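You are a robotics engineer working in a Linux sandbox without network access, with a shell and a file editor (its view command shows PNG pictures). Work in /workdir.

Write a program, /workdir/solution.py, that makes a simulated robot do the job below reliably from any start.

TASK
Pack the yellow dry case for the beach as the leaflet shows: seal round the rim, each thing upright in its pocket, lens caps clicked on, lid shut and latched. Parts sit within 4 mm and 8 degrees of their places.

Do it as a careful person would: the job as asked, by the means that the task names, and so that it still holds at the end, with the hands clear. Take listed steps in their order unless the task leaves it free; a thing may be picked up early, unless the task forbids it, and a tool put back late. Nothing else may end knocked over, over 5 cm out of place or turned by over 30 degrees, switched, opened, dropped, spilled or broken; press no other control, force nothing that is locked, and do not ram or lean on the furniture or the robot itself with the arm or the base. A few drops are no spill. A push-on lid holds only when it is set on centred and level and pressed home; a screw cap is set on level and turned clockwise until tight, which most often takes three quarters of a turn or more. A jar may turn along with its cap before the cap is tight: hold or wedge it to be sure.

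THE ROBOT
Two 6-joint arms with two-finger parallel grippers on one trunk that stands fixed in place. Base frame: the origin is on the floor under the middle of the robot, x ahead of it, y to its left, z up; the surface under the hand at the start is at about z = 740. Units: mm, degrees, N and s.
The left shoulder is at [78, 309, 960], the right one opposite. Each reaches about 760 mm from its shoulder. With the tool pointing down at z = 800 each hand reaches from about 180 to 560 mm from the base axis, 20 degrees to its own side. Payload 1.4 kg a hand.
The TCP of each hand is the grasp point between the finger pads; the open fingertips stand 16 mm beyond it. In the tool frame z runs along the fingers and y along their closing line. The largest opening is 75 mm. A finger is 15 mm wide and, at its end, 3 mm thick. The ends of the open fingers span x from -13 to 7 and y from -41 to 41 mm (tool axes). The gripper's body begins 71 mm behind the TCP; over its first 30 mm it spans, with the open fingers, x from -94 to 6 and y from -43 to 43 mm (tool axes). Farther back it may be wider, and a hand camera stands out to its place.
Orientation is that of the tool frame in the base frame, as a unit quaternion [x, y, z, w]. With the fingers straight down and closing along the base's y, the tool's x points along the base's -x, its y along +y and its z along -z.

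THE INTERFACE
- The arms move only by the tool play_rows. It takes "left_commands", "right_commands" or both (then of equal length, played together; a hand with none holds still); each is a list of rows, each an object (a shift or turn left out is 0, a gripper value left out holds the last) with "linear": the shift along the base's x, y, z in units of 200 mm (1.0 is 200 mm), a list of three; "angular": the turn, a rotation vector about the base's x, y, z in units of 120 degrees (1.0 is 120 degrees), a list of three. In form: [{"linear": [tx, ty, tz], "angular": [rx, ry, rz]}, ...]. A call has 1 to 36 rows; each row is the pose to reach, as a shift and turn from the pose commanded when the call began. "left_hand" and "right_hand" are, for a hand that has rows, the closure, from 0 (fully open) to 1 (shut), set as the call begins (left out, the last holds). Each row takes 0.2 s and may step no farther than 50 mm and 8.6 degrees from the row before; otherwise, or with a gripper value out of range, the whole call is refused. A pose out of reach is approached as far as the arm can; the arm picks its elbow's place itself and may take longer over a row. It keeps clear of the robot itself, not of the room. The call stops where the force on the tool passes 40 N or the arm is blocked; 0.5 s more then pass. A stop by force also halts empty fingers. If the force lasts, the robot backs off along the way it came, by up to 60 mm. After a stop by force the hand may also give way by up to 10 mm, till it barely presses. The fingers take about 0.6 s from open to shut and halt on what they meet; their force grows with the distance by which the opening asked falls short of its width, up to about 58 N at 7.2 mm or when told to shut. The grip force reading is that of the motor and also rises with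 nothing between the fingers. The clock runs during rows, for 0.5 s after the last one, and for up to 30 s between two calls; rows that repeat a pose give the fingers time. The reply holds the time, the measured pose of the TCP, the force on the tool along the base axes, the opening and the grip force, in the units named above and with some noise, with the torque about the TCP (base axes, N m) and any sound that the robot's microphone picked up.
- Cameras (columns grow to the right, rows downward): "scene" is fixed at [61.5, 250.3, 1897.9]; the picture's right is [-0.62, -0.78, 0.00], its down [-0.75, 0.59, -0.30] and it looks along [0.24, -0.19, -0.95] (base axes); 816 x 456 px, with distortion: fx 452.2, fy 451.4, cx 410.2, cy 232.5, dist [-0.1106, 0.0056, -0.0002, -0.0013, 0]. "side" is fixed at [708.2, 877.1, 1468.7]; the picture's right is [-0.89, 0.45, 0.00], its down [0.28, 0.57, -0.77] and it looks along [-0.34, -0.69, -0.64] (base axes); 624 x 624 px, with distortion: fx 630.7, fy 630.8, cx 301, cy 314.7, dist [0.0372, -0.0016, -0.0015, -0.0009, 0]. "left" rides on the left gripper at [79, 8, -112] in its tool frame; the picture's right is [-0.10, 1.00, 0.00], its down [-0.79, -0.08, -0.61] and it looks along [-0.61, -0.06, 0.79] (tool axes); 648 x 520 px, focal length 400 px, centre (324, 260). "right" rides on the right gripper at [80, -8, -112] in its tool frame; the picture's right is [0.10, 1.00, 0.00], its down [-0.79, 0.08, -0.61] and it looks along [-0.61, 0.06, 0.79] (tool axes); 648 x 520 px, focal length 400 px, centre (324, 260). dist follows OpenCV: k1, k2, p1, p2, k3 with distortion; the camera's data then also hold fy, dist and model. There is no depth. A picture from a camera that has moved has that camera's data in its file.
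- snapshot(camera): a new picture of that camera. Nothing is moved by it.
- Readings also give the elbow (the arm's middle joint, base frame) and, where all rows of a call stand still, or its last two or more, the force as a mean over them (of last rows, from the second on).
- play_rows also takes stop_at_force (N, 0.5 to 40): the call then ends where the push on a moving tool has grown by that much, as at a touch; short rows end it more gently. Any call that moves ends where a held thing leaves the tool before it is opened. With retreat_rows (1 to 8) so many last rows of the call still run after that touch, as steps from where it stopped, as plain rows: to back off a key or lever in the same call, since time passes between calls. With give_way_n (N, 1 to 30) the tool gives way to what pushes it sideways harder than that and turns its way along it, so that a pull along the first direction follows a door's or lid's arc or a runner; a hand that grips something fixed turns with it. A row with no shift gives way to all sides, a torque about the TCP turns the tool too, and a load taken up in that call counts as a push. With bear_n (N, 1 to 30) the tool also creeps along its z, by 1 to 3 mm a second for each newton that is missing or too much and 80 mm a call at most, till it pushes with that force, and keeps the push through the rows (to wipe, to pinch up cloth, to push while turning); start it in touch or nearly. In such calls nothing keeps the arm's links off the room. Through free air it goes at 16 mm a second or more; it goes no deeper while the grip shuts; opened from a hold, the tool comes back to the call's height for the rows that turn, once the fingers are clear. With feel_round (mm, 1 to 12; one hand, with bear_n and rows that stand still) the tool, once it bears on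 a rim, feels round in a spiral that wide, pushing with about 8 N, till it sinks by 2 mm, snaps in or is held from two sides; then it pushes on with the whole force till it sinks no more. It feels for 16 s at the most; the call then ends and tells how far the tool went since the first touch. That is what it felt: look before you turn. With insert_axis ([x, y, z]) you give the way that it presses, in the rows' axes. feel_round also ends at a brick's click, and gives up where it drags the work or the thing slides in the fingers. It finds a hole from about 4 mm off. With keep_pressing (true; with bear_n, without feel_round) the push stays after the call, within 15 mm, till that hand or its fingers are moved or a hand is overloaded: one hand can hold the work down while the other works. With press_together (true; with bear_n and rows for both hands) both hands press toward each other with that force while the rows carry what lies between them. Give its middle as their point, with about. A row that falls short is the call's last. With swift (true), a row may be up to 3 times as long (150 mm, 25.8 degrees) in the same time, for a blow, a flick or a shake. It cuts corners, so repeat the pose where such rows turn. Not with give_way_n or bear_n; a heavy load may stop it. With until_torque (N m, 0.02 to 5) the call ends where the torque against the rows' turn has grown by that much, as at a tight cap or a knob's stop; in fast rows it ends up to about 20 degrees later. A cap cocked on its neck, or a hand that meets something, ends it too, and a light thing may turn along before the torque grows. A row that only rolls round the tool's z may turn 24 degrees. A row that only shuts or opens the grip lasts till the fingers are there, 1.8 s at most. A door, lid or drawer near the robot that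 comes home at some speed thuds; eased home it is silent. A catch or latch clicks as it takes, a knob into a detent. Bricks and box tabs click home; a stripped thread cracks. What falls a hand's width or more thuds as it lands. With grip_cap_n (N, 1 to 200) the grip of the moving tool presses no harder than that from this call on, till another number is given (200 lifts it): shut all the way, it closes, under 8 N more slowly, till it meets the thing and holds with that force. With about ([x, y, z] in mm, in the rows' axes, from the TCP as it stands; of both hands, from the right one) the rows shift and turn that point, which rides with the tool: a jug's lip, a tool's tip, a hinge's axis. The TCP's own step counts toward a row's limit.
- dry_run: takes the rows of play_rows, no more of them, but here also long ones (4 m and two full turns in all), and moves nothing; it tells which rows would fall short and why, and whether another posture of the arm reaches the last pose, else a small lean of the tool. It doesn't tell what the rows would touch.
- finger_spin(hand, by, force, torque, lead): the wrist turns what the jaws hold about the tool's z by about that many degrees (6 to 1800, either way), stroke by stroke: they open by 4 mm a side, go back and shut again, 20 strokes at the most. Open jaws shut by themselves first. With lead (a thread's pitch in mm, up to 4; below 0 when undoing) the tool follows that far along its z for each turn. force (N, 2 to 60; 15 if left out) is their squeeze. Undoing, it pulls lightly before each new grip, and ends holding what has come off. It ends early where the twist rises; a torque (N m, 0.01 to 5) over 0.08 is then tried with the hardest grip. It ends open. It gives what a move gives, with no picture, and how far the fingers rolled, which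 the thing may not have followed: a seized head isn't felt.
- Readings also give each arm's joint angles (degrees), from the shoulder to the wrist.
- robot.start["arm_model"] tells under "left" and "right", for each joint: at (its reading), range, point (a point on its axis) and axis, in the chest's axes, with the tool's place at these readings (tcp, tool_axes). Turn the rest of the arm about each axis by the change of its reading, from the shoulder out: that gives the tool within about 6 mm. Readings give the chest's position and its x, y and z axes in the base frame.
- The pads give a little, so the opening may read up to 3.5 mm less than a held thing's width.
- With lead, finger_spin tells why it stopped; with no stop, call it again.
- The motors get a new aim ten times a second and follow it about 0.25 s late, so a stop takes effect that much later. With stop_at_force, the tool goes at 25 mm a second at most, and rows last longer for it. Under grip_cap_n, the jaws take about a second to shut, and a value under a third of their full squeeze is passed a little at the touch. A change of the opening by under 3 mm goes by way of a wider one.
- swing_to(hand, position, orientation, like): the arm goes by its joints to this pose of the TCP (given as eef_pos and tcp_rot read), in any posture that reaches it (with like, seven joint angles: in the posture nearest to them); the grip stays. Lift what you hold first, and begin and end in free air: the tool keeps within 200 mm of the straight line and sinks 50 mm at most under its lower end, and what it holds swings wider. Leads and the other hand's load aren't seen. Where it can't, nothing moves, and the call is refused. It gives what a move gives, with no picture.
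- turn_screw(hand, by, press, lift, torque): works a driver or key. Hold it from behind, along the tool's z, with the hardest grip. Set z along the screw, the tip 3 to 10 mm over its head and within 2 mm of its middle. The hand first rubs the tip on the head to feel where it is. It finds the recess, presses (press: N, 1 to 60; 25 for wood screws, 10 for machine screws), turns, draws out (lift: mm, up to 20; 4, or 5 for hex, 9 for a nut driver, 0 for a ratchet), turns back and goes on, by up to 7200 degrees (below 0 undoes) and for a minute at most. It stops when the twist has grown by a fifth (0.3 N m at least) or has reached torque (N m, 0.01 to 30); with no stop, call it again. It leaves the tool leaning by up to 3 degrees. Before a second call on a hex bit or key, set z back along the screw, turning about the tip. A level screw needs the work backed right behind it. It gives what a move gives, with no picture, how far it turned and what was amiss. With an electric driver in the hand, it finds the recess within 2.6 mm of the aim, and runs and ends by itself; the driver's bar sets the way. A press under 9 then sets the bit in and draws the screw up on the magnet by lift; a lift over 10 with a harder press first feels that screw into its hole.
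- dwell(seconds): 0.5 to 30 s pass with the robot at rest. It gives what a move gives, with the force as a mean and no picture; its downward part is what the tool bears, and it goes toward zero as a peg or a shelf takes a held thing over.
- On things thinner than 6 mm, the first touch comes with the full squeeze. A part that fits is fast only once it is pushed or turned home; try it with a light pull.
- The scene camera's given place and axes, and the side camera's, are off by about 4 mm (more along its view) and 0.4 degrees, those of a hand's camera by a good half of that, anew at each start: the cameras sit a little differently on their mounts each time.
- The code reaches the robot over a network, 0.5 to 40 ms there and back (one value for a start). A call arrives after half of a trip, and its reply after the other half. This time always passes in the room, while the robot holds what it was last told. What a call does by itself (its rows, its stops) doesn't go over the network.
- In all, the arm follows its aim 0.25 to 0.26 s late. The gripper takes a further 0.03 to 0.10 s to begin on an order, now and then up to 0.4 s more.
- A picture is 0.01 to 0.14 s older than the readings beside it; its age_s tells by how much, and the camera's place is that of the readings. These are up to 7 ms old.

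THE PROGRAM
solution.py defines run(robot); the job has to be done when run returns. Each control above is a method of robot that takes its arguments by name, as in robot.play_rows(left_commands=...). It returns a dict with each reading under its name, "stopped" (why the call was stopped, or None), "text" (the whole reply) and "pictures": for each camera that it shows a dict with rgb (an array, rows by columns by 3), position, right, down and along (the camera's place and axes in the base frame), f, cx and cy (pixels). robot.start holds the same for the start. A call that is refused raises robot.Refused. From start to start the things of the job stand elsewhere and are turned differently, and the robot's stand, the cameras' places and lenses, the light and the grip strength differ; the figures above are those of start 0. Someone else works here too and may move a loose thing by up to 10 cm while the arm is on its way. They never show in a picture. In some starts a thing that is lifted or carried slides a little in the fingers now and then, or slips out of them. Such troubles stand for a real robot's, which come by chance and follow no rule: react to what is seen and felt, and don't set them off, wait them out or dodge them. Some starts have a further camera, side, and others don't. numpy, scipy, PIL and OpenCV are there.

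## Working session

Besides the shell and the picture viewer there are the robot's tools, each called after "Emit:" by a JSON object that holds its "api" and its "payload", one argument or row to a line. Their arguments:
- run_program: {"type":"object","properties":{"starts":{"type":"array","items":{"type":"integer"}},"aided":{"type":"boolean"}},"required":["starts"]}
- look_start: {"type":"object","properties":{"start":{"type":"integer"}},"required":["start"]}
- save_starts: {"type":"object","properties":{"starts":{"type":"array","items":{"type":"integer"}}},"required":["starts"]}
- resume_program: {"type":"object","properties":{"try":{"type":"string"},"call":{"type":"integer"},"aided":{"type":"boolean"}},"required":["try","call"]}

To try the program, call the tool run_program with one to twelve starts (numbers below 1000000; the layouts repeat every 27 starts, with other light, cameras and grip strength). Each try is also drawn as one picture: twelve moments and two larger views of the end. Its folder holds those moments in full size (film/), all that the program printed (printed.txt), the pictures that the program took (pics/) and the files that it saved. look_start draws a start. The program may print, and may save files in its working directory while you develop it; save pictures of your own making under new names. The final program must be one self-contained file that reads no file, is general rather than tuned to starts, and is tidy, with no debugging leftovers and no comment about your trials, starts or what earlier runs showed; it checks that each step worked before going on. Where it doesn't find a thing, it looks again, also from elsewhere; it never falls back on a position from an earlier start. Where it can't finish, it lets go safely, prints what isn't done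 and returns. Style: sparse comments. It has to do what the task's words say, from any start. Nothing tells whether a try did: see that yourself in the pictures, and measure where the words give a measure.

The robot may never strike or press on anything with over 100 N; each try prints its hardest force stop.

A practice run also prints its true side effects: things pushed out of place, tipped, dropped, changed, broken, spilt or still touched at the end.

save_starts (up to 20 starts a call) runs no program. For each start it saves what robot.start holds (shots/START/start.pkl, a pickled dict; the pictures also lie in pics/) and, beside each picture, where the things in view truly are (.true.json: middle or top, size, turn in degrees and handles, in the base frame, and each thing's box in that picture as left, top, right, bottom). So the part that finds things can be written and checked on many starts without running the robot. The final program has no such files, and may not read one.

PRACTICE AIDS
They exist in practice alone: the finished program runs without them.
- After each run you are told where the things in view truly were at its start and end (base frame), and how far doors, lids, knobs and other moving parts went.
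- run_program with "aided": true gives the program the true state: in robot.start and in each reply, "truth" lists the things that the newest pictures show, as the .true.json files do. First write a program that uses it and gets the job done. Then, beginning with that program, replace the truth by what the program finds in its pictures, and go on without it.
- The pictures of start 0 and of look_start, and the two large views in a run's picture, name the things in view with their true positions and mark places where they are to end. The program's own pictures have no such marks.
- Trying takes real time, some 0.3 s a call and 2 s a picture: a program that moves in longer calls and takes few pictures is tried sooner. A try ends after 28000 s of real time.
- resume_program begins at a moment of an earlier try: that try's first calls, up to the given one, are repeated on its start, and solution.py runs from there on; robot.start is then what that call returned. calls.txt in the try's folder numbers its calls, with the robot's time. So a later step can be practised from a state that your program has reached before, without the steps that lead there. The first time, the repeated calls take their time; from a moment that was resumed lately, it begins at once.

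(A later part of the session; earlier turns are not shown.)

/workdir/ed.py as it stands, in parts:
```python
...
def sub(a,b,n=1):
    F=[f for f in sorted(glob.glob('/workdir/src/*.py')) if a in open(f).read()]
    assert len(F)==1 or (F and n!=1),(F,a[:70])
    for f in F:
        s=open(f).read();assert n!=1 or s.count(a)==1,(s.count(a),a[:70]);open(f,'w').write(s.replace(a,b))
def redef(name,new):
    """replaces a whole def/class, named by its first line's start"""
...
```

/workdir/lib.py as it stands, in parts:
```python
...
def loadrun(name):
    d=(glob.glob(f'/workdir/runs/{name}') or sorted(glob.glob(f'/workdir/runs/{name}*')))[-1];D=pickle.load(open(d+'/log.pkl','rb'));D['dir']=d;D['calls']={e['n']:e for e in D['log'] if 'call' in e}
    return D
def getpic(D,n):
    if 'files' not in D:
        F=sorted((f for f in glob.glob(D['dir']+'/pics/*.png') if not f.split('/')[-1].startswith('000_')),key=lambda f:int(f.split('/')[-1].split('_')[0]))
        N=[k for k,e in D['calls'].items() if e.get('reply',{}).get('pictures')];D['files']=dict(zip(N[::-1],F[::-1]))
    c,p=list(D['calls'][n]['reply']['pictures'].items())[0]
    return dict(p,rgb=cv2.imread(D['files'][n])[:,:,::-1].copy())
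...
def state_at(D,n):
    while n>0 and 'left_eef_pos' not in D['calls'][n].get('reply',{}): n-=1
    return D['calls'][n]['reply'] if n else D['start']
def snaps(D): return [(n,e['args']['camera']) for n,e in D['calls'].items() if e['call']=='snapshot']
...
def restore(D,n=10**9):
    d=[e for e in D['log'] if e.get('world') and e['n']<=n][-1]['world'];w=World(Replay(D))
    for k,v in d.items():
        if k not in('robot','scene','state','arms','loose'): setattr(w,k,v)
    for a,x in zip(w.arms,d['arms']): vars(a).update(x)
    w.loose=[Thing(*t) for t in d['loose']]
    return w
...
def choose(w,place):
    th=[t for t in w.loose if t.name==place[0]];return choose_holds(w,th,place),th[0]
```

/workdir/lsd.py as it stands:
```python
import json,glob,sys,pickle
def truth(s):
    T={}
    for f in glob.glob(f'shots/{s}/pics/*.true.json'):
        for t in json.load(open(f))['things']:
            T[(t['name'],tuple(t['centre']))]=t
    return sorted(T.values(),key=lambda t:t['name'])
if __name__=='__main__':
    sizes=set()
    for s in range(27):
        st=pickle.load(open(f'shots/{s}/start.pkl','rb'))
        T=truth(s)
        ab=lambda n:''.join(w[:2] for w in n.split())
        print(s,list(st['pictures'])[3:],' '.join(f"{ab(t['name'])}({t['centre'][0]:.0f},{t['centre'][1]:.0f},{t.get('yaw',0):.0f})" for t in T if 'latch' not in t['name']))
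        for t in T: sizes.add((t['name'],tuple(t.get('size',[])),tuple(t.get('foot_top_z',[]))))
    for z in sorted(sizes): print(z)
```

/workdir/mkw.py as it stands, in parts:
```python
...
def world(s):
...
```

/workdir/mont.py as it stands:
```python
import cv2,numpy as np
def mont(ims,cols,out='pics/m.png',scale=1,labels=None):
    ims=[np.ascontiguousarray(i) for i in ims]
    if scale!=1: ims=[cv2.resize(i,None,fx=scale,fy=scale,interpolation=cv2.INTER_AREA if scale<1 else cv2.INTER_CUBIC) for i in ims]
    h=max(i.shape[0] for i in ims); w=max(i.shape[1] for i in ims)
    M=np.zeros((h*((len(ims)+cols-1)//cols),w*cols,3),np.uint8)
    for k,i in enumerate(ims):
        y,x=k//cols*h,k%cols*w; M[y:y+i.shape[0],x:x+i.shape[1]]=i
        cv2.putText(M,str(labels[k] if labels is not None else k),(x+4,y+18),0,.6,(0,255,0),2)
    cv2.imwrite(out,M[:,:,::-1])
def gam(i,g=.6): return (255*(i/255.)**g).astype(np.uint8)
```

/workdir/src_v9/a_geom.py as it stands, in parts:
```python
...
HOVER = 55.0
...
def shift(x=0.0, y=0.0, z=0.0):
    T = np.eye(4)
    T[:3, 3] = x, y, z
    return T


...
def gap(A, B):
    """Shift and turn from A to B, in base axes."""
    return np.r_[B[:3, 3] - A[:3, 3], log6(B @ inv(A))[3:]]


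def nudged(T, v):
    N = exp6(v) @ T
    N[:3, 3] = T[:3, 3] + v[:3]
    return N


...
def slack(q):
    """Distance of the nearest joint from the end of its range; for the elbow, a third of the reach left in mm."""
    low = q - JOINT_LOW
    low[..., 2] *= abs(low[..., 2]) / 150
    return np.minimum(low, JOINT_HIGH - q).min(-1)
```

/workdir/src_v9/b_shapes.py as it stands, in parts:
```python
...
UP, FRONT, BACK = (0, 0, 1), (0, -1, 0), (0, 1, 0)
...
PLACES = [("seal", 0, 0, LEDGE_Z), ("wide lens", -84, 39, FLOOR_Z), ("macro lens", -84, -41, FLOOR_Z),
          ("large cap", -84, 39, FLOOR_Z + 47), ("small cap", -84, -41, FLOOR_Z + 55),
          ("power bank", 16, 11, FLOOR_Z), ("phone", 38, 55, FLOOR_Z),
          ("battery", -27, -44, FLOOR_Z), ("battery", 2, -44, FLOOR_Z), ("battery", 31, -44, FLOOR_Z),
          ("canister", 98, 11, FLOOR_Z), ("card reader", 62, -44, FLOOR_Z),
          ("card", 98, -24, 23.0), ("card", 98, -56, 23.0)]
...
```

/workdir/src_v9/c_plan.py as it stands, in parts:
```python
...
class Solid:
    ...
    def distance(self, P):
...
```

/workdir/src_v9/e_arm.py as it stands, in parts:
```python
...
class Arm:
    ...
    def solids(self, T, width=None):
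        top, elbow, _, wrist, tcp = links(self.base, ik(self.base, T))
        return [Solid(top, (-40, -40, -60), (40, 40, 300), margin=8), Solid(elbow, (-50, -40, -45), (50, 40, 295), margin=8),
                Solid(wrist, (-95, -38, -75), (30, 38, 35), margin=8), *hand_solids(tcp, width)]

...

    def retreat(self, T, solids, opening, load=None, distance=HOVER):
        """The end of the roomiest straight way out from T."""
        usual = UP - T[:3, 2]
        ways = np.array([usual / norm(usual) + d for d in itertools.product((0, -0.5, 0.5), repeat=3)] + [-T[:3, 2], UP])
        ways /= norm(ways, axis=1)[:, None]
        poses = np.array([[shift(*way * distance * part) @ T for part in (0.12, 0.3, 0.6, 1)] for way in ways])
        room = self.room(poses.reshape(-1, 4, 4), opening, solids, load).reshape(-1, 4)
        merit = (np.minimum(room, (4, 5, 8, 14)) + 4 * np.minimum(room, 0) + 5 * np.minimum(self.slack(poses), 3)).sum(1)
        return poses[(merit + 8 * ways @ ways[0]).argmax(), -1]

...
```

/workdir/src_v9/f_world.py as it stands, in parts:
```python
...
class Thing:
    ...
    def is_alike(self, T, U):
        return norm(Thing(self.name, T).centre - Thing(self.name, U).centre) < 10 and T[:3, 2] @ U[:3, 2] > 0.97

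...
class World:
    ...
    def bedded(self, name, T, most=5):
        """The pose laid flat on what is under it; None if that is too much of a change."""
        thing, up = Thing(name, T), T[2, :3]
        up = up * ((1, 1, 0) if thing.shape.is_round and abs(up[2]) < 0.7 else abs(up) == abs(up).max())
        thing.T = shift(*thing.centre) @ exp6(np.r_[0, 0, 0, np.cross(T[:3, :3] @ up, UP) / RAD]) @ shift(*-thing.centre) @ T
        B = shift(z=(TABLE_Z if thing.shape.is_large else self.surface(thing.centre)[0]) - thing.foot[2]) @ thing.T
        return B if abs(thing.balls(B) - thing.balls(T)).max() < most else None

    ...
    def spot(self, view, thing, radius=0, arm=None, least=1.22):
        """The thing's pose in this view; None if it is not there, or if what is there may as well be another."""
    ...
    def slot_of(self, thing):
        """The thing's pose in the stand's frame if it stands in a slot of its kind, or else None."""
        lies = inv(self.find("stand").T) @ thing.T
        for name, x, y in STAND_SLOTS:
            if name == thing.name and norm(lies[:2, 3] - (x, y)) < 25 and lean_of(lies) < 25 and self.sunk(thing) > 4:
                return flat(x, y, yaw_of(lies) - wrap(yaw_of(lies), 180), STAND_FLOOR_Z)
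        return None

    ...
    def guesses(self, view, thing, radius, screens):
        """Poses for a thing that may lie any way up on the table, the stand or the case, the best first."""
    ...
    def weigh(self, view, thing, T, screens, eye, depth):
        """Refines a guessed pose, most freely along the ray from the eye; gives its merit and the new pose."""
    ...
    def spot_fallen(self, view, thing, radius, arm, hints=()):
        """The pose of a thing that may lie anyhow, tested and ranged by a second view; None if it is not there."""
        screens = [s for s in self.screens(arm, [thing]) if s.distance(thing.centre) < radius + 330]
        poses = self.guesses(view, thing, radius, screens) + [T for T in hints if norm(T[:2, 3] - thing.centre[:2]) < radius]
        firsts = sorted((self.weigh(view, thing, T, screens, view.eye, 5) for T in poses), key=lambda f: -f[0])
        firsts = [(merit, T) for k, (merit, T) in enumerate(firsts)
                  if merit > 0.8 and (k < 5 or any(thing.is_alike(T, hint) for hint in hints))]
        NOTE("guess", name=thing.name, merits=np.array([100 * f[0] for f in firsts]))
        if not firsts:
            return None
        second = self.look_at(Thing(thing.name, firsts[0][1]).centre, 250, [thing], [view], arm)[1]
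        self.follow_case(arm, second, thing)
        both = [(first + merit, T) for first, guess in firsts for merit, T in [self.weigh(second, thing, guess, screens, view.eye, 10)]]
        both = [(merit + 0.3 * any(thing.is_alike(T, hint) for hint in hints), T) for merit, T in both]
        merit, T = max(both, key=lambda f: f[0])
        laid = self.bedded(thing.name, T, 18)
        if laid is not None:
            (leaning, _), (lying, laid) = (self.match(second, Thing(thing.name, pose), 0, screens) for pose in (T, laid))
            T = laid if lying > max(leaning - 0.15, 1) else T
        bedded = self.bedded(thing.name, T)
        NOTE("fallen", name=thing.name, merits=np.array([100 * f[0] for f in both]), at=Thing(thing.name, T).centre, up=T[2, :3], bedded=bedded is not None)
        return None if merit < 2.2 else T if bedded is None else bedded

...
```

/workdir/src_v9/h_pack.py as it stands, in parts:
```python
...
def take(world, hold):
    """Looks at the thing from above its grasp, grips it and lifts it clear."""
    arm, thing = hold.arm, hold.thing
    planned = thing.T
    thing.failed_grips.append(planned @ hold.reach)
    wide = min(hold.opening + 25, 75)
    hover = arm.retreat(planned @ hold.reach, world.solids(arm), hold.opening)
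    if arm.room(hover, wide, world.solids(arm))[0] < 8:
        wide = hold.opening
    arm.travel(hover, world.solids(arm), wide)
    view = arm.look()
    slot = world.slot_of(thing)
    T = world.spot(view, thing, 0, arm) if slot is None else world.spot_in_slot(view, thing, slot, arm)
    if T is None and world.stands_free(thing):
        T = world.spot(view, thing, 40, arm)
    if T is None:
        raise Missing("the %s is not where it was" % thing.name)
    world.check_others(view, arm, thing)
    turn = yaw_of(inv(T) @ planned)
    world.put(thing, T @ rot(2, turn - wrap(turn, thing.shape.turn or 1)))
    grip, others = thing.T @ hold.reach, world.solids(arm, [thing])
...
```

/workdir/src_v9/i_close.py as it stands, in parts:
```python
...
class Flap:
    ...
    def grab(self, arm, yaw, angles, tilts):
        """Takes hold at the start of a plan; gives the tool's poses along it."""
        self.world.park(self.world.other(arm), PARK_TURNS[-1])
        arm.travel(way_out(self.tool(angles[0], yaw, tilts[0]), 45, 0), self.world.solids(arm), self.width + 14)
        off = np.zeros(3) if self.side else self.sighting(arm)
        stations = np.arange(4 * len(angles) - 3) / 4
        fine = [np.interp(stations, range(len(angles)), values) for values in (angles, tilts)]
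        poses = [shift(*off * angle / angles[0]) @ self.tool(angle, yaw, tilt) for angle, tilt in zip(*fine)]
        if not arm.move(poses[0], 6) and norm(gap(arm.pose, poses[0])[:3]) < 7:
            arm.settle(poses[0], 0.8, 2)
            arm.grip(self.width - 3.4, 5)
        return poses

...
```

```bash
cd /workdir && awk '$1>=405 && $1<=625' runs/037_start198/o.txt | cut -c1-150 | grep -v " case d=\| ck" | head -130; cat lib.py | head -60
```

```text
407 inspect name=card reader qs=[95.3 97.4 96.8] high=0.2 q=0.95/28
409 plan name=card hand=left cost=7.4 passes=0 tilt=40
411 slot d=[-5.3 -3.2 -0.3 -0.7 0. 1.2] q=0.87/215
411 spot name=card q=0.79/23
415 at grip miss=[0.3 -0.4 2. -0.2 -0.1 -0.2]
416 gripped width=1.1 slid=[-1.8 0. -1.1 0. -0.3 0. ] force=55.8
416 straighten turn=-0.9 part=1 distance=0
420 held name=card kept=0.85 slid=0.83 d=[-1.3 -0. -0.3 0.1 -0. 0. ] wide=[-1.3 -0.2 -0.9] q=0.85/31
422 held name=card kept=0.75 slid=0.77 d=[-1.3 -0.1 -0.2 0.4 -0.1 0.1] wide=[1.1 0.4 0.5] q=0.77/62
425 held name=card kept=0.8 slid=0.81 d=[-1.3 -0.4 -0. 1. -0.2 0.5] wide=[0.8 -0.3 -1.1] q=0.84/96
428 over off=[-0.7 -0.5 3.2 0.1 -0.1 0. ] lead=[0.9 -0.2 0.3 0.2 0.4 0.2]
429 down feels=False off=[1.7 1.2 -0.4 0.2 -0.9 -0. ] lead=[-1.1 1.4 -5.5 0.9 0.6 0.3]
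433 over off=[-2.5 -0.5 4. 0.2 0.1 0.2] lead=[0.5 -0.6 -0.6 0. 0.5 -0.1]
434 down feels=False off=[0.7 -0.1 -0.9 -0. -0.7 -0.4] lead=[-0.5 2.1 -5.2 0.9 0.4 0.4]
438 over off=[-2.8 -0.1 3.9 0. 0.1 0.1] lead=[-0.2 -0.1 -1.3 -0.1 0.2 0.1]
439 TEXT the left tool went since the first touch: [0.9, -0.4, 0.2]
439 down feels=True off=[-0.6 0.5 -0.3 1.4 -2. 0.2] lead=[0. 0. 0. 0. 0. -0.]
443 held name=card kept=0.7 slid=0.73 d=[-1.2 -0.1 -0.3 0.3 -0. -0. ] wide=[-1.3 -0.1 -1.1] q=0.73/31
446 held name=card kept=0.78 slid=0.73 d=[-1.2 -0.3 -0.1 0.7 -0.1 0.2] wide=[-1. -0.7 -1. ] q=0.78/62
449 over off=[-5.2 -1.3 1.7 -0.1 -0. -0.2] lead=[-0.5 0.8 -0.7 -0.1 -0. 0.1]
450 down feels=False off=[-2.2 -0.2 -4.9 0.3 -0.7 -0.3] lead=[-1.9 3.3 -3.4 0.6 0.4 0.2]
452 home off=[-2.6 0.3 -12.9 0.3 -0.8 -0.2] lead=[-2.3 2.8 -6.4 0.7 0.5 0.1]
456 inspect name=card qs=[91.9 73.6 70.3] high=0.0 q=0.92/22
458 plan name=card hand=left cost=17.6 passes=2 tilt=60
460 slot d=[-0. 0. -0.8 0.8 0. 0. ] q=0.00/0
460 SETBACK why=the card is not where it was
462 changes at=[] odds=[]
464 spot name=stand radius=125 merit=1.77 q=0.82/261
466 changes at=[] odds=[]
468 spot name=card radius=125 merit=0
468 guess name=card merits=[156.2 152.6 146.1 143.2 123. ]
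470 spot name=card radius=0 merit=1.38 q=0.54/14
470 spot name=card radius=0 merit=1.31 q=0.59/43
470 fallen name=card merits=[308.1 301.9 252.5 251.9 181.9] at=[595.8 -149. 772.7] up=[-0. 0. 1.] bedded=True
470 spot name=stand radius=0 merit=1.75 q=0.83/226
472 plan name=card hand=right cost=16.8 passes=2 tilt=15
475 spot name=card radius=0 merit=1.28 q=0.44/28
475 SETBACK why=the card is not where it was
477 changes at=[] odds=[]
479 spot name=stand radius=125 merit=1.75 q=0.81/263
481 changes at=[] odds=[]
483 spot name=card radius=125 merit=0
483 guess name=card merits=[143.5 139.9 116.8 113.9 112.7 82.3]
485 spot name=card radius=0 merit=1.44 q=0.60/15
485 spot name=card radius=0 merit=1.32 q=0.59/42
485 fallen name=card merits=[256.3 248.8 190.9 194.1 237.7 234.5] at=[595.4 -149. 773.2] up=[-0. 0. 1.] bedded=True
485 spot name=stand radius=0 merit=1.76 q=0.84/216
487 plan name=card hand=right cost=18.0 passes=2 tilt=25
490 spot name=card radius=0 merit=0.97 q=0.30/43
490 SETBACK why=the card is not where it was
492 changes at=[] odds=[]
494 spot name=stand radius=125 merit=1.75 q=0.80/261
496 changes at=[] odds=[]
498 spot name=card radius=125 merit=0
498 guess name=card merits=[150.5 145.3 114.8 110.9 104.5 101.1]
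500 spot name=card radius=0 merit=1.37 q=0.55/14
500 spot name=card radius=0 merit=1.34 q=0.60/41
500 fallen name=card merits=[289.1 274.2 226. 219.5 180.2 234.4] at=[595.5 -149. 773.1] up=[-0. 0. 1.] bedded=True
500 spot name=stand radius=0 merit=1.73 q=0.81/216
502 plan name=card hand=right cost=18.7 passes=2 tilt=20
505 spot name=card radius=0 merit=1.24 q=0.44/28
505 SETBACK why=the card is not where it was
507 changes at=[] odds=[]
509 spot name=stand radius=125 merit=1.75 q=0.81/261
511 changes at=[] odds=[]
513 spot name=card radius=125 merit=0
513 guess name=card merits=[147.8 140.9 118.1 115.4 115.3 101.6]
515 spot name=card radius=0 merit=1.38 q=0.54/14
515 spot name=card radius=0 merit=1.29 q=0.58/42
515 fallen name=card merits=[259.2 239.3 198.8 171.8 169.8 249.8] at=[595.2 -149. 773. ] up=[-0. 0. 1.] bedded=True
515 spot name=stand radius=0 merit=1.77 q=0.84/216
517 plan name=card hand=right cost=20.0 passes=2 tilt=30
520 spot name=card radius=0 merit=1.03 q=0.34/43
520 SETBACK why=the card is not where it was
522 changes at=[] odds=[]
524 spot name=stand radius=125 merit=1.76 q=0.81/261
526 changes at=[] odds=[]
528 spot name=card radius=125 merit=0
528 guess name=card merits=[149.7 142.9 116.7 116.6 111.2]
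530 spot name=card radius=0 merit=1.43 q=0.60/15
530 spot name=card radius=0 merit=1.32 q=0.58/43
530 fallen name=card merits=[287.1 249.3 197.2 195.2 218.8] at=[595.4 -149.2 773. ] up=[-0. 0. 1.] bedded=True
530 spot name=stand radius=0 merit=1.75 q=0.83/218
532 plan name=card hand=right cost=20.8 passes=2 tilt=5
535 spot name=card radius=0 merit=1.22 q=0.40/31
535 SETBACK why=the card is not where it was
537 changes at=[] odds=[]
539 spot name=stand radius=125 merit=1.75 q=0.81/261
541 changes at=[] odds=[]
543 spot name=card radius=125 merit=0
543 guess name=card merits=[153. 143.6 118.8 118. 117.3]
545 spot name=card radius=0 merit=1.38 q=0.55/14
545 spot name=card radius=0 merit=1.32 q=0.59/42
545 fallen name=card merits=[275.4 258.5 249.6 198.9 195.2] at=[595.4 -148.2 772.9] up=[-0. 0. 1.] bedded=True
545 spot name=stand radius=0 merit=1.78 q=0.85/216
547 plan name=card hand=right cost=22.1 passes=2 tilt=35
550 spot name=card radius=0 merit=1.3 q=0.50/25
553 at grip miss=[-0.1 -0.3 0.5 0.1 0.1 -0. ]
554 gripped width=0.9 slid=[0.4 0. -0.4 -0. -0.1 0. ] force=56.3
557 held name=card kept=0.0 slid=0.0 d=[0. 0. 0. 0. 0. 0.] wide=[0. 0. 0.] q=0.00/0
559 held name=card kept=0.0 slid=0.0 d=[0. 0. 0. 0. 0. 0.] wide=[0. 0. 0.] q=0.00/0
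562 meet name=card d=[-6.2 4.3 7. -0.2 0.2 0.2] q=0.93/22
566 at grip miss=[0.2 0. 0.6 -0.2 -0.1 -0. ]
567 gripped width=1.1 slid=[-0.3 0. -0. -0. -0.2 0. ] force=56.0
571 held name=card kept=0.78 slid=0.77 d=[0.3 -0.2 0.1 0.3 0. -0. ] wide=[0.3 -0. 0.2] q=0.77/22
573 held name=card kept=0.96 slid=0.96 d=[0.4 -0.2 0.1 0.3 0. -0. ] wide=[0.5 -0.1 0.1] q=0.86/44
575 meet name=card d=[-2.8 1.8 -3.1 -0.2 0.2 0.1] q=0.95/23
578 at grip miss=[-0.2 -0.3 -0.2 0.4 -0. 0. ]
579 gripped width=1.1 slid=[0. -0. -0.4 -0. 0.2 0. ] force=55.7
583 held name=card kept=0.97 slid=0.97 d=[2.7 -0. 0.7 0.5 -0.2 0. ] wide=[2.6 0.7 -0.9] q=0.97/36
585 held name=card kept=0.87 slid=0.83 d=[2.5 -0. 0.8 0.4 -0.3 -0. ] wide=[2.1 0.5 -3.2] q=0.91/72
588 held name=card kept=0.93 slid=0.92 d=[2.5 -0. 0.9 0.4 -0.3 -0.1] wide=[1.4 0.8 -1.7] q=0.91/98
591 over off=[0.5 0.1 1.9 0.2 0.1 -0.1] lead=[0.8 -0.3 1. 0.6 -0.2 0.1]
592 down feels=False off=[-1.4 2.7 -1.3 0.9 1. -0. ] lead=[-1.2 -1.9 -5.2 -0.5 0.5 0. ]
596 over off=[3.2 -2.1 1.7 -0. -0.3 -0.2] lead=[0.8 0.6 0.9 0.4 -0.3 0.1]
597 down feels=False off=[1. 0.5 -1.2 0.6 0.4 -0.3] lead=[-1.2 -1.4 -5.6 -0.4 0.2 0.2]
601 over off=[1.4 -1. 3.6 0.2 -0.2 0.1] lead=[-0. 0.3 -1. 0.7 0.2 0.1]
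602 TEXT the right tool went since the first touch: [-2.4, -1.4, 0.7]
602 down feels=True off=[3.4 0.4 -2.2 3.2 4. 2. ] lead=[0. 0. 0. 0. -0. -0.]
606 held name=card kept=0.93 slid=0.94 d=[2.4 -0.1 0.7 0.1 -0.3 -0.2] wide=[2.1 0.8 -2. ] q=0.93/35
609 held name=card kept=0.88 slid=0.94 d=[2.4 -0.1 0.7 0.2 -0.3 -0.2] wide=[1.3 0.6 -1.1] q=0.91/60
612 over off=[3.8 -0.9 3.7 -0.1 0.1 -0. ] lead=[1.4 -0.6 -2.4 0.1 -0.1 0.1]
613 down feels=False off=[3. 0.6 -2.4 0.5 0.4 0.1] lead=[0.3 -1.3 -5.7 -0.4 0.4 -0. ]
617 over off=[4.7 -1.6 1.3 0.2 -0.2 -0.2] lead=[1.4 0.6 0.6 0.1 0.1 0. ]
618 down feels=False off=[2.7 0.4 -2.2 0.6 0.3 -0.1] lead=[-0. -1.3 -5.4 -0.4 0.5 -0.1]
620 over off=[2.6 -0.6 6.2 0.3 0.2 -0. ] lead=[1.8 -0.5 -2.8 -0.2 0.1 -0. ]
621 TEXT the right tool went since the first touch: [-0.4, -2.2, 0.5]
621 down feels=True off=[5.9 1.8 -3. 2.7 3.1 1.4] lead=[0. 0. 0. -0. 0. -0.]
625 held name=card kept=0.93 slid=0.94 d=[2.4 -0.1 0.7 0.2 -0.3 -0.1] wide=[1.9 1.1 -3.1] q=0.93/35
import glob,pickle,time,sys,json
_src=''.join(open(f).read() for f in sorted(glob.glob('/workdir/src/*.py')))
open('/tmp/_all.py','w').write(_src)
exec(compile(_src,'/tmp/_all.py','exec'))
from mont import *
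from lsd import truth
np.set_printoptions(precision=2,suppress=True,linewidth=170)
NM={'wide lens':'wide lens','macro lens':'macro lens','large lens cap':'large cap','small lens cap':'small cap','orange power bank':'power bank','spare phone':'phone','spare battery':'battery','silica gel canister':'canister','pocket card reader':'card reader','camera card':'card','case seal':'seal','dry case':'case','slotted block':'stand'}
def tT(t): return flat(*t['centre'][:2],t['yaw'],t['foot_top_z'][0])
def shot(s): return pickle.load(open(f'/workdir/shots/{s}/start.pkl','rb'))
def drawfit(f,k=0,size=330,pad=14):
    v=f.sources[k][0];ss=[s for s in f.sights(f.step) if s.view is v]
    if not ss: return cv2.resize(gam(v.picture['rgb']),(size,size))
    s=ss[0];o,w=s.measure(3);lo,hi=s.uv.min(0)-pad,s.uv.max(0)+pad;z=size/(hi-lo).max();c=(lo+hi)/2
    A=np.array([[-z,0,size/2+z*c[0]],[0,-z,size/2+z*c[1]]]);im=cv2.warpAffine(gam(v.picture['rgb'],.65),A,(size,size),flags=cv2.INTER_CUBIC)
    for u,e,ww in zip(s.uv@A[:,:2].T+A[:,2],o,w): cv2.circle(im,tuple((u*8).round().astype(int)),6,(0,255,0) if abs(e)<.8 and ww>.3 else (255,0,0),-1,cv2.LINE_AA,3)
    return im
def loadrun(name):
    d=(glob.glob(f'/workdir/runs/{name}') or sorted(glob.glob(f'/workdir/runs/{name}*')))[-1];D=pickle.load(open(d+'/log.pkl','rb'));D['dir']=d;D['calls']={e['n']:e for e in D['log'] if 'call' in e}
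    return D
def getpic(D,n):
    if 'files' not in D:
        F=sorted((f for f in glob.glob(D['dir']+'/pics/*.png') if not f.split('/')[-1].startswith('000_')),key=lambda f:int(f.split('/')[-1].split('_')[0]))
        N=[k for k,e in D['calls'].items() if e.get('reply',{}).get('pictures')];D['files']=dict(zip(N[::-1],F[::-1]))
    c,p=list(D['calls'][n]['reply']['pictures'].items())[0]
    return dict(p,rgb=cv2.imread(D['files'][n])[:,:,::-1].copy())
class Replay:
    """feeds recorded replies back in order"""
    class Refused(Exception): pass
    class End(BaseException): pass
    def __init__(s,D,upto=10**9): s.D=D;s.start=D['start'];s.n=0;s.upto=upto;s.log=[]
    def note(s,*a,**k): pass
    def __getattr__(s,name):
        def f(**k):
            s.n+=1;e=s.D['calls'].get(s.n)
            if e is None or s.n>s.upto or e['call']!=name: raise s.End(s.n,name)
            r=dict(e['reply'])
            if r.get('pictures'): r['pictures']={list(r['pictures'])[0]:getpic(s.D,s.n)}
            return r
        return f
def state_at(D,n):
    while n>0 and 'left_eef_pos' not in D['calls'][n].get('reply',{}): n-=1
    return D['calls'][n]['reply'] if n else D['start']
def snaps(D): return [(n,e['args']['camera']) for n,e in D['calls'].items() if e['call']=='snapshot']
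def NOTE(*a,**k): pass
def restore(D,n=10**9):
    d=[e for e in D['log'] if e.get('world') and e['n']<=n][-1]['world'];w=World(Replay(D))
    for k,v in d.items():
        if k not in('robot','scene','state','arms','loose'): setattr(w,k,v)
    for a,x in zip(w.arms,d['arms']): vars(a).update(x)
    w.loose=[Thing(*t) for t in d['loose']]
    return w
def viewat(D,w,n):
    w.state.update(state_at(D,n));a=w.arms[D['calls'][n]['args']['camera']=='right'];return a,a.view_of(getpic(D,n))
def recal(D,w):
    """new-model calibration for an old run"""
    class F: covariance=np.zeros((6,6))
    name,before,case,ev=[r for r in pickle.load(open('/tmp/kal.pkl','rb')) if D['dir'].endswith(r[0])][0]
    u=World(Replay(D));u.case=flat(*before[:2,3],yaw_of(before))
    for kind,h,read,seen,z in ev:
```

```bash
cd /workdir && sed -n 60,120p lib.py; cat mont.py lsd.py | head -40; cat > /tmp/a.py <<'E'
from lib import *
D=loadrun('037_start198')
for n in (411,460,468,470,475,550):
    print(n,D['calls'][n]['args'],[(t['name'],np.round(t['centre']),t['yaw']) for t in D['calls'][n]['reply']['truth'] if t['name'] in('camera card','slotted block')] if isinstance(D['calls'][n]['reply']['truth'],list) else D['calls'][n]['reply']['truth'].keys())
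ims=[gam(getpic(D,n)['rgb']) for n in (460,468,470,475)]
cv2.imwrite('/tmp/m.png',np.vstack([np.hstack(ims[:2]),np.hstack(ims[2:])])[:,:,::-1])
E
OMP_NUM_THREADS=1 python3 - < /tmp/a.py | head -20
```

```text
    for kind,h,read,seen,z in ev:
        if kind=='c':
            a=u.arms[h=='right'];v=F();v.read=read;v.T=a.true(read)@a.mount;f=F();f.T=a.true(read)@seen;u.correct(a,v,f)
    for a,b in zip(w.arms,u.arms): a.errors=b.errors
    w.case,w.covariance=u.case,u.covariance
    return w
def choose(w,place):
    th=[t for t in w.loose if t.name==place[0]];return choose_holds(w,th,place),th[0]
import cv2,numpy as np
def mont(ims,cols,out='pics/m.png',scale=1,labels=None):
    ims=[np.ascontiguousarray(i) for i in ims]
    if scale!=1: ims=[cv2.resize(i,None,fx=scale,fy=scale,interpolation=cv2.INTER_AREA if scale<1 else cv2.INTER_CUBIC) for i in ims]
    h=max(i.shape[0] for i in ims); w=max(i.shape[1] for i in ims)
    M=np.zeros((h*((len(ims)+cols-1)//cols),w*cols,3),np.uint8)
    for k,i in enumerate(ims):
        y,x=k//cols*h,k%cols*w; M[y:y+i.shape[0],x:x+i.shape[1]]=i
        cv2.putText(M,str(labels[k] if labels is not None else k),(x+4,y+18),0,.6,(0,255,0),2)
    cv2.imwrite(out,M[:,:,::-1])
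def gam(i,g=.6): return (255*(i/255.)**g).astype(np.uint8)
import json,glob,sys,pickle
def truth(s):
    T={}
    for f in glob.glob(f'shots/{s}/pics/*.true.json'):
        for t in json.load(open(f))['things']:
            T[(t['name'],tuple(t['centre']))]=t
    return sorted(T.values(),key=lambda t:t['name'])
if __name__=='__main__':
    sizes=set()
    for s in range(27):
        st=pickle.load(open(f'shots/{s}/start.pkl','rb'))
        T=truth(s)
        ab=lambda n:''.join(w[:2] for w in n.split())
        print(s,list(st['pictures'])[3:],' '.join(f"{ab(t['name'])}({t['centre'][0]:.0f},{t['centre'][1]:.0f},{t.get('yaw',0):.0f})" for t in T if 'latch' not in t['name']))
        for t in T: sizes.add((t['name'],tuple(t.get('size',[])),tuple(t.get('foot_top_z',[]))))
    for z in sorted(sizes): print(z)
411 {'camera': 'left'} [('camera card', array([558., -64., 762.]), -62.0), ('camera card', array([ 595., -135.,  762.]), -62.0), ('slotted block', array([598., -88., 749.]), -62.0)]
460 {'camera': 'left'} [('camera card', array([533.,  71., 779.]), -82.0), ('camera card', array([ 595., -135.,  762.]), -62.0), ('slotted block', array([598., -88., 749.]), -62.0)]
468 {'camera': 'right'} [('camera card', array([533.,  71., 779.]), -82.0), ('camera card', array([ 595., -135.,  762.]), -62.0), ('slotted block', array([598., -88., 749.]), -62.0)]
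470 {'camera': 'right'} [('camera card', array([533.,  71., 779.]), -82.0), ('camera card', array([ 595., -135.,  762.]), -62.0), ('slotted block', array([598., -88., 749.]), -62.0)]
475 {'camera': 'right'} [('camera card', array([533.,  71., 779.]), -82.0), ('camera card', array([ 595., -135.,  762.]), -62.0), ('slotted block', array([598., -88., 749.]), -62.0)]
550 {'camera': 'right'} [('camera card', array([533.,  71., 779.]), -82.0), ('camera card', array([ 595., -135.,  762.]), -62.0), ('slotted block', array([598., -88., 749.]), -62.0)]
```

View /tmp/m.png

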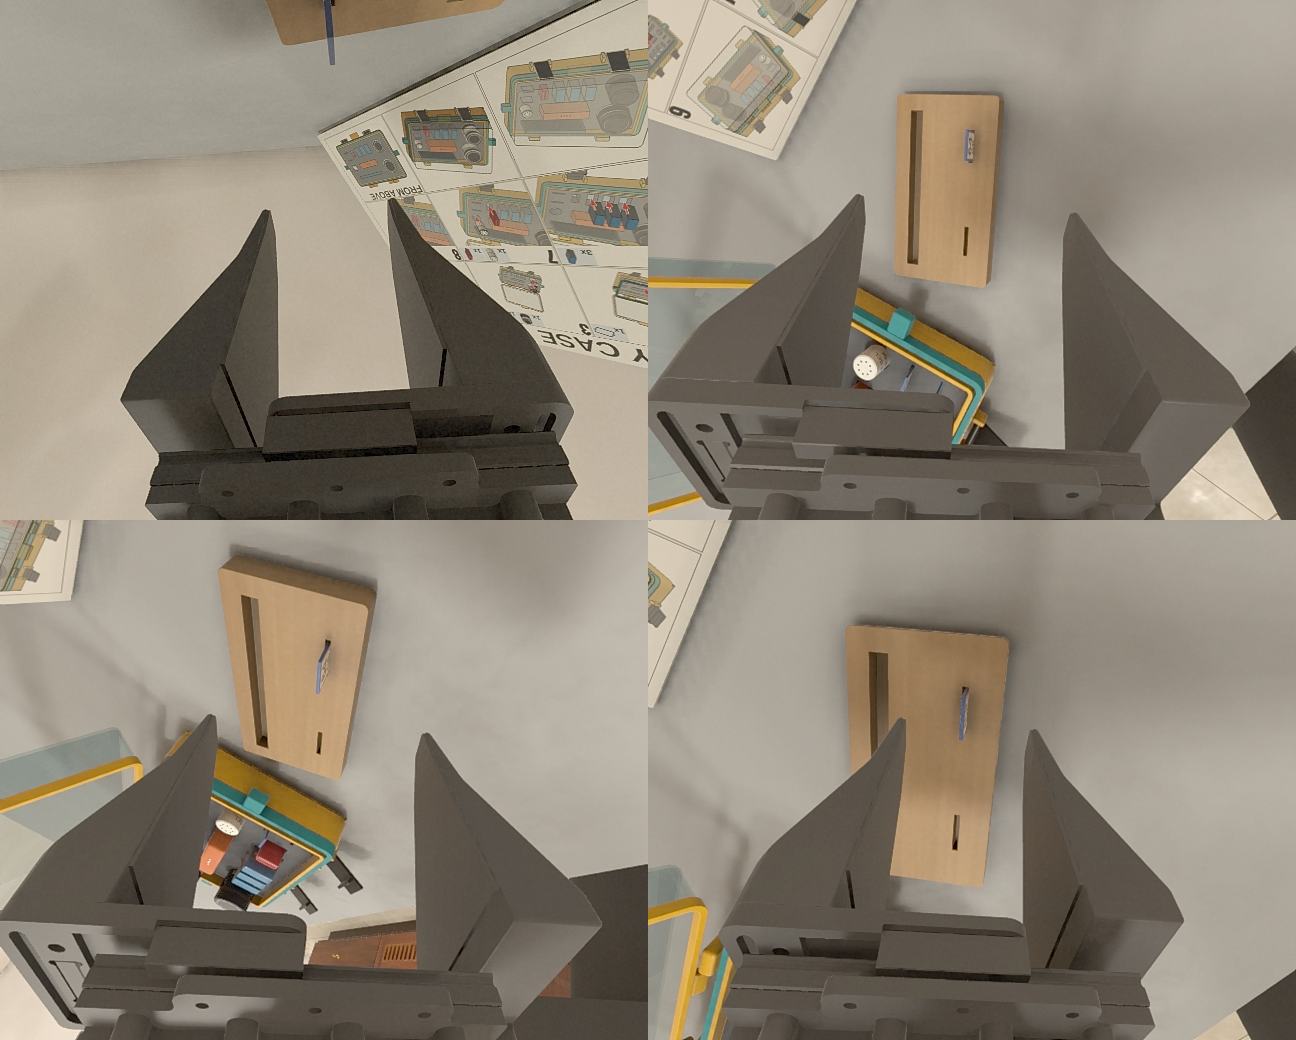

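```bash
cd /workdir && for s in 189 191 200 207; do awk '/name=lid/{f=1} /name=latch/{f=0} f' runs/037_start$s/o.txt | grep -v "case d" | cut -c1-130; done; cat > /tmp/a.py <<'E'
from lib import *
D=loadrun('037_start191')
n=[n for n,e in D['calls'].items() if 'thud' in e.get('reply',{}).get('text','')][-1]
for k in range(n-3,n+5):
    e=D['calls'][k];t=[t for t in e['reply'].get('truth',[]) if 'lid' in t['name']]
    print(k,e['call'],len(e['args'].get('left_commands',e['args'].get('right_commands',[]))),e['reply'].get('t'),e['reply'].get('heard'),t[:1])
E
OMP_NUM_THREADS=1 python3 - < /tmp/a.py | cut -c1-330 | head -20; cat ed.py
```

```text
417 plan name=lid hand=left end=6 yaw=90 tilts=[52.5 30. ]
421 handle d=[-2.3 0.4 -0.5 0.3 0.1 -0.2] q=0.74/299
426 swing at=107.5 lead=[-1.5 -3.4 -0.4] width=43.9
427 swing at=92.5 lead=[-1.5 -5.3 -2.2] width=43.9
428 swing at=77.5 lead=[-1.8 -6.8 -5. ] width=43.9
429 swing at=61.0 lead=[0.6 -0.7 -5.3] width=43.9
430 swing at=43.0 lead=[1.1 8.2 0.3] width=43.9
431 swing at=27.5 lead=[1.2 8.4 1.2] width=43.9
432 swing at=13.0 lead=[1.2 8. 1.2] width=43.9
433 swing at=5.5 lead=[0.7 8.2 1.6] width=43.9
435 TEXT heard: thud
421 plan name=lid hand=left end=0 yaw=90 tilts=[60. 37.5]
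425 handle d=[-1. -2.3 0.3 0.2 0.1 0.1] q=0.64/285
430 swing at=108.0 lead=[-1. -3.1 1.5] width=43.9
431 swing at=93.0 lead=[-1.7 -5.1 -0.1] width=43.9
432 swing at=79.5 lead=[-1.4 -9.1 -3.7] width=43.9
433 swing at=64.5 lead=[-1.1 -9.2 -6.6] width=43.9
434 swing at=45.5 lead=[0.5 3.5 -2.1] width=43.9
435 swing at=29.5 lead=[0.4 6.6 1.3] width=43.9
436 swing at=14.5 lead=[0.2 5.8 0.2] width=43.9
437 TEXT heard: thud
437 swing at=0.0 lead=[0.6 5.3 0.2] width=43.9
529 plan name=lid hand=right end=0 yaw=90 tilts=[67.5 40. ]
532 handle d=[0.6 -1.9 2.3 0.1 -0.2 0.1] q=0.62/287
537 swing at=108.0 lead=[-0.3 -2.7 1.8] width=43.9
538 swing at=93.0 lead=[-0.8 -3.6 0.6] width=43.9
539 swing at=79.0 lead=[-1.2 -7.8 -2.3] width=43.9
540 swing at=64.0 lead=[-1.4 -8. -4.8] width=43.9
541 swing at=47.0 lead=[1.2 -2.3 -3.8] width=43.9
542 swing at=31.0 lead=[1.6 0.9 -1.5] width=43.9
543 swing at=16.0 lead=[1.2 1. -2.2] width=43.9
544 TEXT heard: thud
544 swing at=0.0 lead=[1. 1.1 -1.1] width=43.7
425 plan name=lid hand=right end=0 yaw=90 tilts=[77.5 42.5]
428 handle d=[2.9 -3.3 0.9 -0. 0. -0.3] q=0.54/277
433 swing at=108.0 lead=[-2.4 -2.5 2.9] width=43.7
434 swing at=92.5 lead=[-1.6 -2.3 1.9] width=43.7
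435 swing at=78.0 lead=[-1.3 -4.2 -0.8] width=43.9
436 swing at=63.5 lead=[-1.2 -5.9 -4.8] width=43.7
437 swing at=46.5 lead=[0.9 -0.4 -1.3] width=43.7
438 swing at=29.5 lead=[0.7 4.6 3.1] width=43.9
439 swing at=14.5 lead=[0.6 3.4 1.8] width=43.9
440 TEXT heard: thud
440 swing at=-0.5 lead=[0.2 3.1 1.8] width=43.7
434 play_rows 8 928.8 None [{'name': 'dry case lid', 'centre': [519.0, 100.0, 882.0], 'handles': [[429.0, 100.0, 941.0]], 'moves': 'turns', 'axis': [0.0, 1.0, 0.0], 'pivot': [568.0, 100.0, 788.0], 'now': 46.1, 'shut_open': [0.0, 122.0]}]
435 play_rows 8 931.0 None [{'name': 'dry case lid', 'centre': [494.0, 100.0, 864.0], 'handles': [[391.0, 100.0, 895.0]], 'moves': 'turns', 'axis': [0.0, 1.0, 0.0], 'pivot': [568.0, 100.0, 788.0], 'now': 29.5, 'shut_open': [0.0, 122.0]}]
436 play_rows 8 933.1 None []
437 play_rows 8 935.2 thud []
438 play_rows 1 935.9 None []
439 play_rows 4 937.5 None []
440 play_rows 7 939.4 None []
441 play_rows 9 941.7 None []
import glob
def sub(a,b,n=1):
    F=[f for f in sorted(glob.glob('/workdir/src/*.py')) if a in open(f).read()]
    assert len(F)==1 or (F and n!=1),(F,a[:70])
    for f in F:
        s=open(f).read();assert n!=1 or s.count(a)==1,(s.count(a),a[:70]);open(f,'w').write(s.replace(a,b))
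def redef(name,new):
    """replaces a whole def/class, named by its first line's start"""
    F=[f for f in sorted(glob.glob('/workdir/src/*.py')) if '\n'+name in open(f).read()];assert len(F)==1,(F,name)
    L=open(F[0]).read().split('\n');I=[k for k,l in enumerate(L) if l.startswith(name)];assert len(I)==1,name
    i=I[0];ind=len(name)-len(name.lstrip());j=i+1
    while j<len(L) and (not L[j].strip() or len(L[j])-len(L[j].lstrip())>ind): j+=1
    while not L[j-1].strip(): j-=1
    if not new: i-=1 if ind else 2
    open(F[0],'w').write('\n'.join(L[:i]+(new.strip('\n').split('\n') if new else [])+L[j:]))
```

```bash
cd /workdir && cat > /tmp/e.py <<'E'
from ed import *
sub('''        laid = self.bedded(thing.name, T, 18)
        if laid is not None:''','''        laid = self.bedded(thing.name, T, 18)
        if laid is not None and not is_hinted(T):''')
sub('''        screens = [s for s in self.screens(arm, [thing]) if s.distance(thing.centre) < radius + 330]
        poses = self.guesses(''','''        def is_hinted(T):
            return any(thing.is_alike(T, hint) for hint in hints)

        screens = [s for s in self.screens(arm, [thing]) if s.distance(thing.centre) < radius + 330]
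        poses = self.guesses(''')
sub('''        firsts = [(merit, T) for k, (merit, T) in enumerate(firsts)
                  if merit > 0.8 and (k < 5 or any(thing.is_alike(T, hint) for hint in hints))]''','''        firsts = [(merit, T) for k, (merit, T) in enumerate(firsts) if merit > 0.8 and (k < 5 or is_hinted(T))]''')
sub('''        both = [(first + merit, T) for first, guess in firsts for merit, T in [self.weigh(second, thing, guess, screens, view.eye, 10)]]
        both = [(merit + 0.3 * any(thing.is_alike(T, hint) for hint in hints), T) for merit, T in both]
''','''        both = [(first + merit + 0.3 * is_hinted(T), T) for first, guess in firsts
                for merit, T in [self.weigh(second, thing, guess, screens, view.eye, 10)]]
''')
sub('''        stations = np.arange(4 * len(angles) - 3) / 4
''','''        last = len(angles) - 1
        stations = np.r_[np.arange(0, last - 1, 0.25), np.linspace(last - 1, last, 5 if self.side else 24)]
''')
E
python3 - < /tmp/e.py; cat > /tmp/a.py <<'E'
from lib import *
D=loadrun('037_start191')
P=[e for e in D['log'] if e.get('tag')=='plan']
ims=[]
for e in P:
    if e['name'] in('power bank','battery','card reader'):
        n=[n for n,c in snaps(D) if n>e['n'] and c!='scene'][0]
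        ims.append(gam(getpic(D,n)['rgb'])[40:330,170:480])
n=[e for e in P if e['name']=='lid'][0]['n']
n=[k for k,c in snaps(D) if k<=n and c!='scene'][-1]
ims.append(gam(getpic(D,n)['rgb'])[10:300,170:480])
mont(ims,3,'/tmp/m.png',1.5)
E
OMP_NUM_THREADS=1 python3 - < /tmp/a.py | head
```

```text
(no output)
```

View /tmp/m.png

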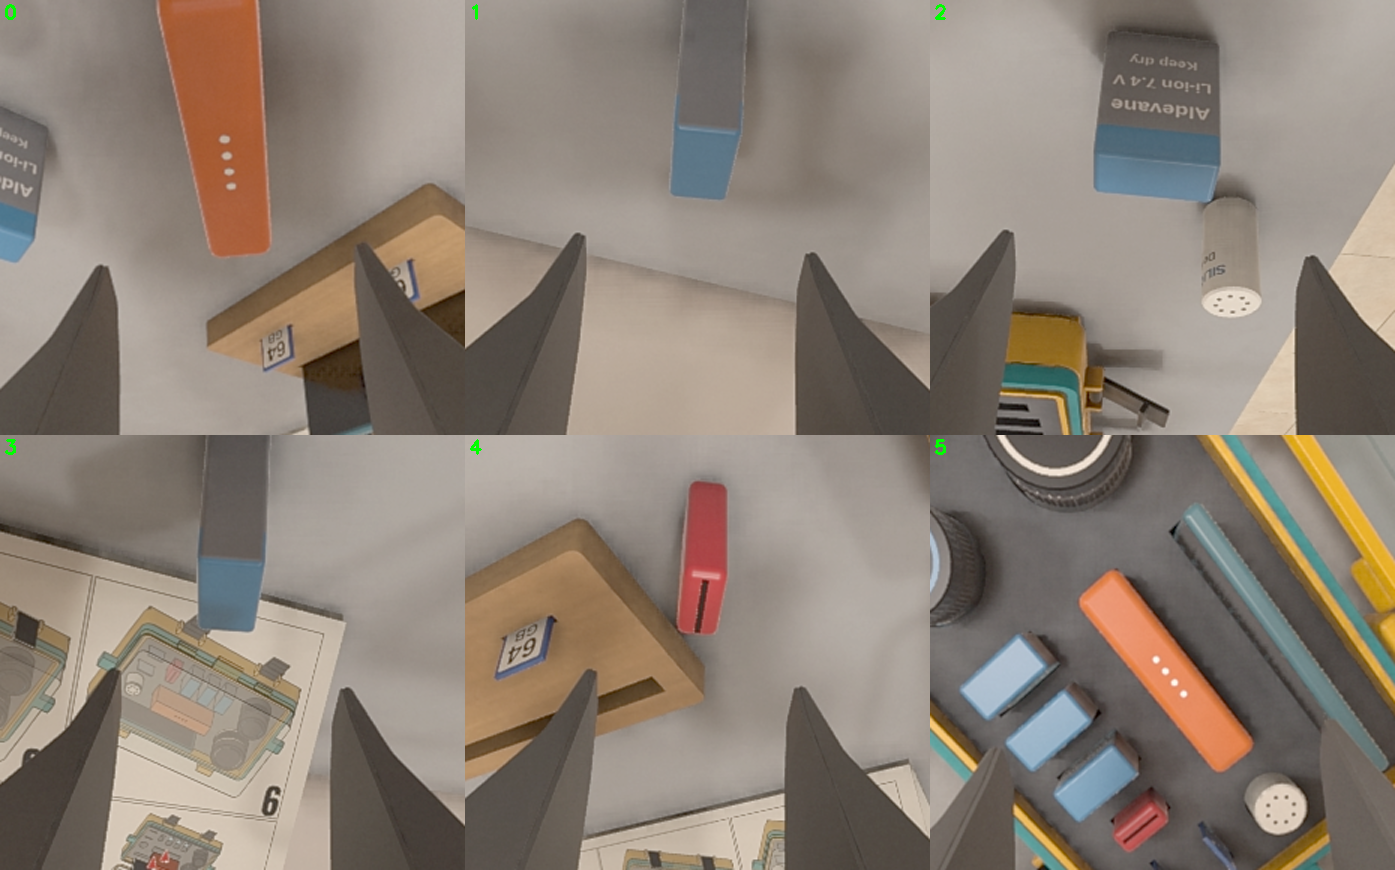

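```bash
cd /workdir && cat > /tmp/e.py <<'E'
from ed import *
redef('    def retreat','''
    def retreat(self, T, solids, opening, load=None, distance=HOVER, watch=None):
        """The end of the roomiest straight way out from T; if possible, one that keeps the watched point in view."""
        usual = UP - T[:3, 2]
        fan = usual / norm(usual) + list(itertools.product((0, -0.5, 0.5), repeat=3))
        ways = np.vstack([fan / norm(fan, axis=1)[:, None], -T[:3, 2], UP])
        poses = np.array([[shift(*way * distance * part) @ T for part in (0.12, 0.3, 0.6, 1)] for way in ways])
        room = self.room(poses.reshape(-1, 4, 4), opening, solids, load).reshape(-1, 4)
        merit = np.minimum(room, (4, 5, 8, 14)) + 4 * np.minimum(room, 0) + 5 * np.minimum(self.slack(poses), 3)
        merit = merit.sum(1) + 8 * ways @ ways[0]
        if watch is not None:
            rays = inv(poses[:, -1] @ self.mount) @ [*watch, 1]
            merit -= np.clip(25 * (abs(rays[:, 1] / rays[:, 2]) - 0.45), 0, 10)
        return poses[merit.argmax(), -1]
''')
sub('''hover = arm.retreat(planned @ hold.reach, world.solids(arm), hold.opening)''','''hover = arm.retreat(planned @ hold.reach, world.solids(arm), hold.opening, watch=thing.foot if slot else None)''')
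sub('''watch=thing.foot if slot else None)''','''watch=watch)''')
sub('''    planned = thing.T
    thing.failed_grips''','''    planned, slot = thing.T, world.slot_of(thing)
    watch = None if thing.shape.is_large else thing.foot
    thing.failed_grips''')
sub('''    slot = world.slot_of(thing)
    T = world.spot(''','''    T = world.spot(''')
E
python3 - < /tmp/e.py; cat > /tmp/a.py <<'E'
from lib import *
import lib
for run in ['037_start198','037_start163','037_start205']:
  D=loadrun(run)
  for e in [e for e in D['log'] if e.get('tag')=='ck'][:-1]:
    w=restore(D,e['n']);w.state.update(state_at(D,e['n']))
    place=[p for p in PLACES if p not in w.filled][0]
    if place[0]=='seal' or (run=='037_start198' and e['n']>460): continue
    P=[x for x in D['log'] if x.get('tag')=='plan' and x['n']>=e['n']][0]
    if P['tilt']<35: continue
    w.state.update(state_at(D,P['n']))
    ch,_=choose(w,place);h=ch[0];t=h.thing;a=h.arm;out=[]
    for watch in (None,t.foot):
        H=a.retreat(t.T@h.reach,w.solids(a),h.opening,watch=watch)
        r=inv(H@a.mount)@[*t.foot,1];out+=[round(r[1]/r[2],2),a.room(np.array([nudged(t.T@h.reach,gap(t.T@h.reach,H)*f) for f in (.12,.3,.6,1)]),h.opening,w.solids(a)).round(0)]
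    print(run[-3:],e['n'],t.name,P['tilt'],*out)
E
OMP_NUM_THREADS=1 python3 - < /tmp/a.py | head -40
```

```text
198 177 power bank 65 -0.62 [ 4.  5.  8. 24.] -0.5 [ 4.  6.  7. 22.]
198 231 phone 55 -0.78 [ 4.  5. 14. 25.] -0.69 [ 3.  3. 11. 25.]
198 304 battery 40 -0.58 [ 6.  7. 15. 25.] -0.47 [ 6.  7. 10. 25.]
198 330 battery 50 -0.64 [ 5.  7. 14. 25.] -0.49 [ 5.  7.  8. 24.]
198 407 card 40 -0.52 [ 7. 10. 22. 25.] -0.44 [ 7.  7. 17. 25.]
198 456 card 60 -0.76 [ 7.  8. 14. 25.] -0.7 [ 5.  5. 11. 20.]
163 194 power bank 45 -0.62 [ 6.  7. 14. 25.] -0.5 [ 4.  5.  9. 22.]
163 222 phone 35 -0.19 [ 6.  7. 16. 25.] -0.19 [ 6.  7. 16. 25.]
163 313 battery 60 -0.61 [-5. -2.  5. 16.] -0.61 [-5. -2.  5. 16.]
205 194 power bank 55 -0.58 [ 4.  5.  9. 25.] -0.47 [ 4.  4.  7. 13.]
205 221 phone 35 -0.19 [ 6.  7. 16. 25.] -0.19 [ 6.  7. 16. 25.]
205 288 battery 45 -0.55 [ 5.  7. 10. 25.] -0.44 [ 5.  7.  9. 25.]
205 320 battery 40 -0.52 [ 5.  7. 10. 25.] -0.43 [ 5.  7.  9. 25.]
205 369 card reader 35 -0.49 [ 7.  7. 15. 25.] -0.41 [ 6.  7. 12. 25.]
205 401 card 35 -0.45 [ 7.  8. 19. 25.] -0.45 [ 7.  8. 19. 25.]
205 427 card 55 -0.53 [ 6.  7. 17. 25.] -0.41 [ 5.  7. 11. 25.]
```

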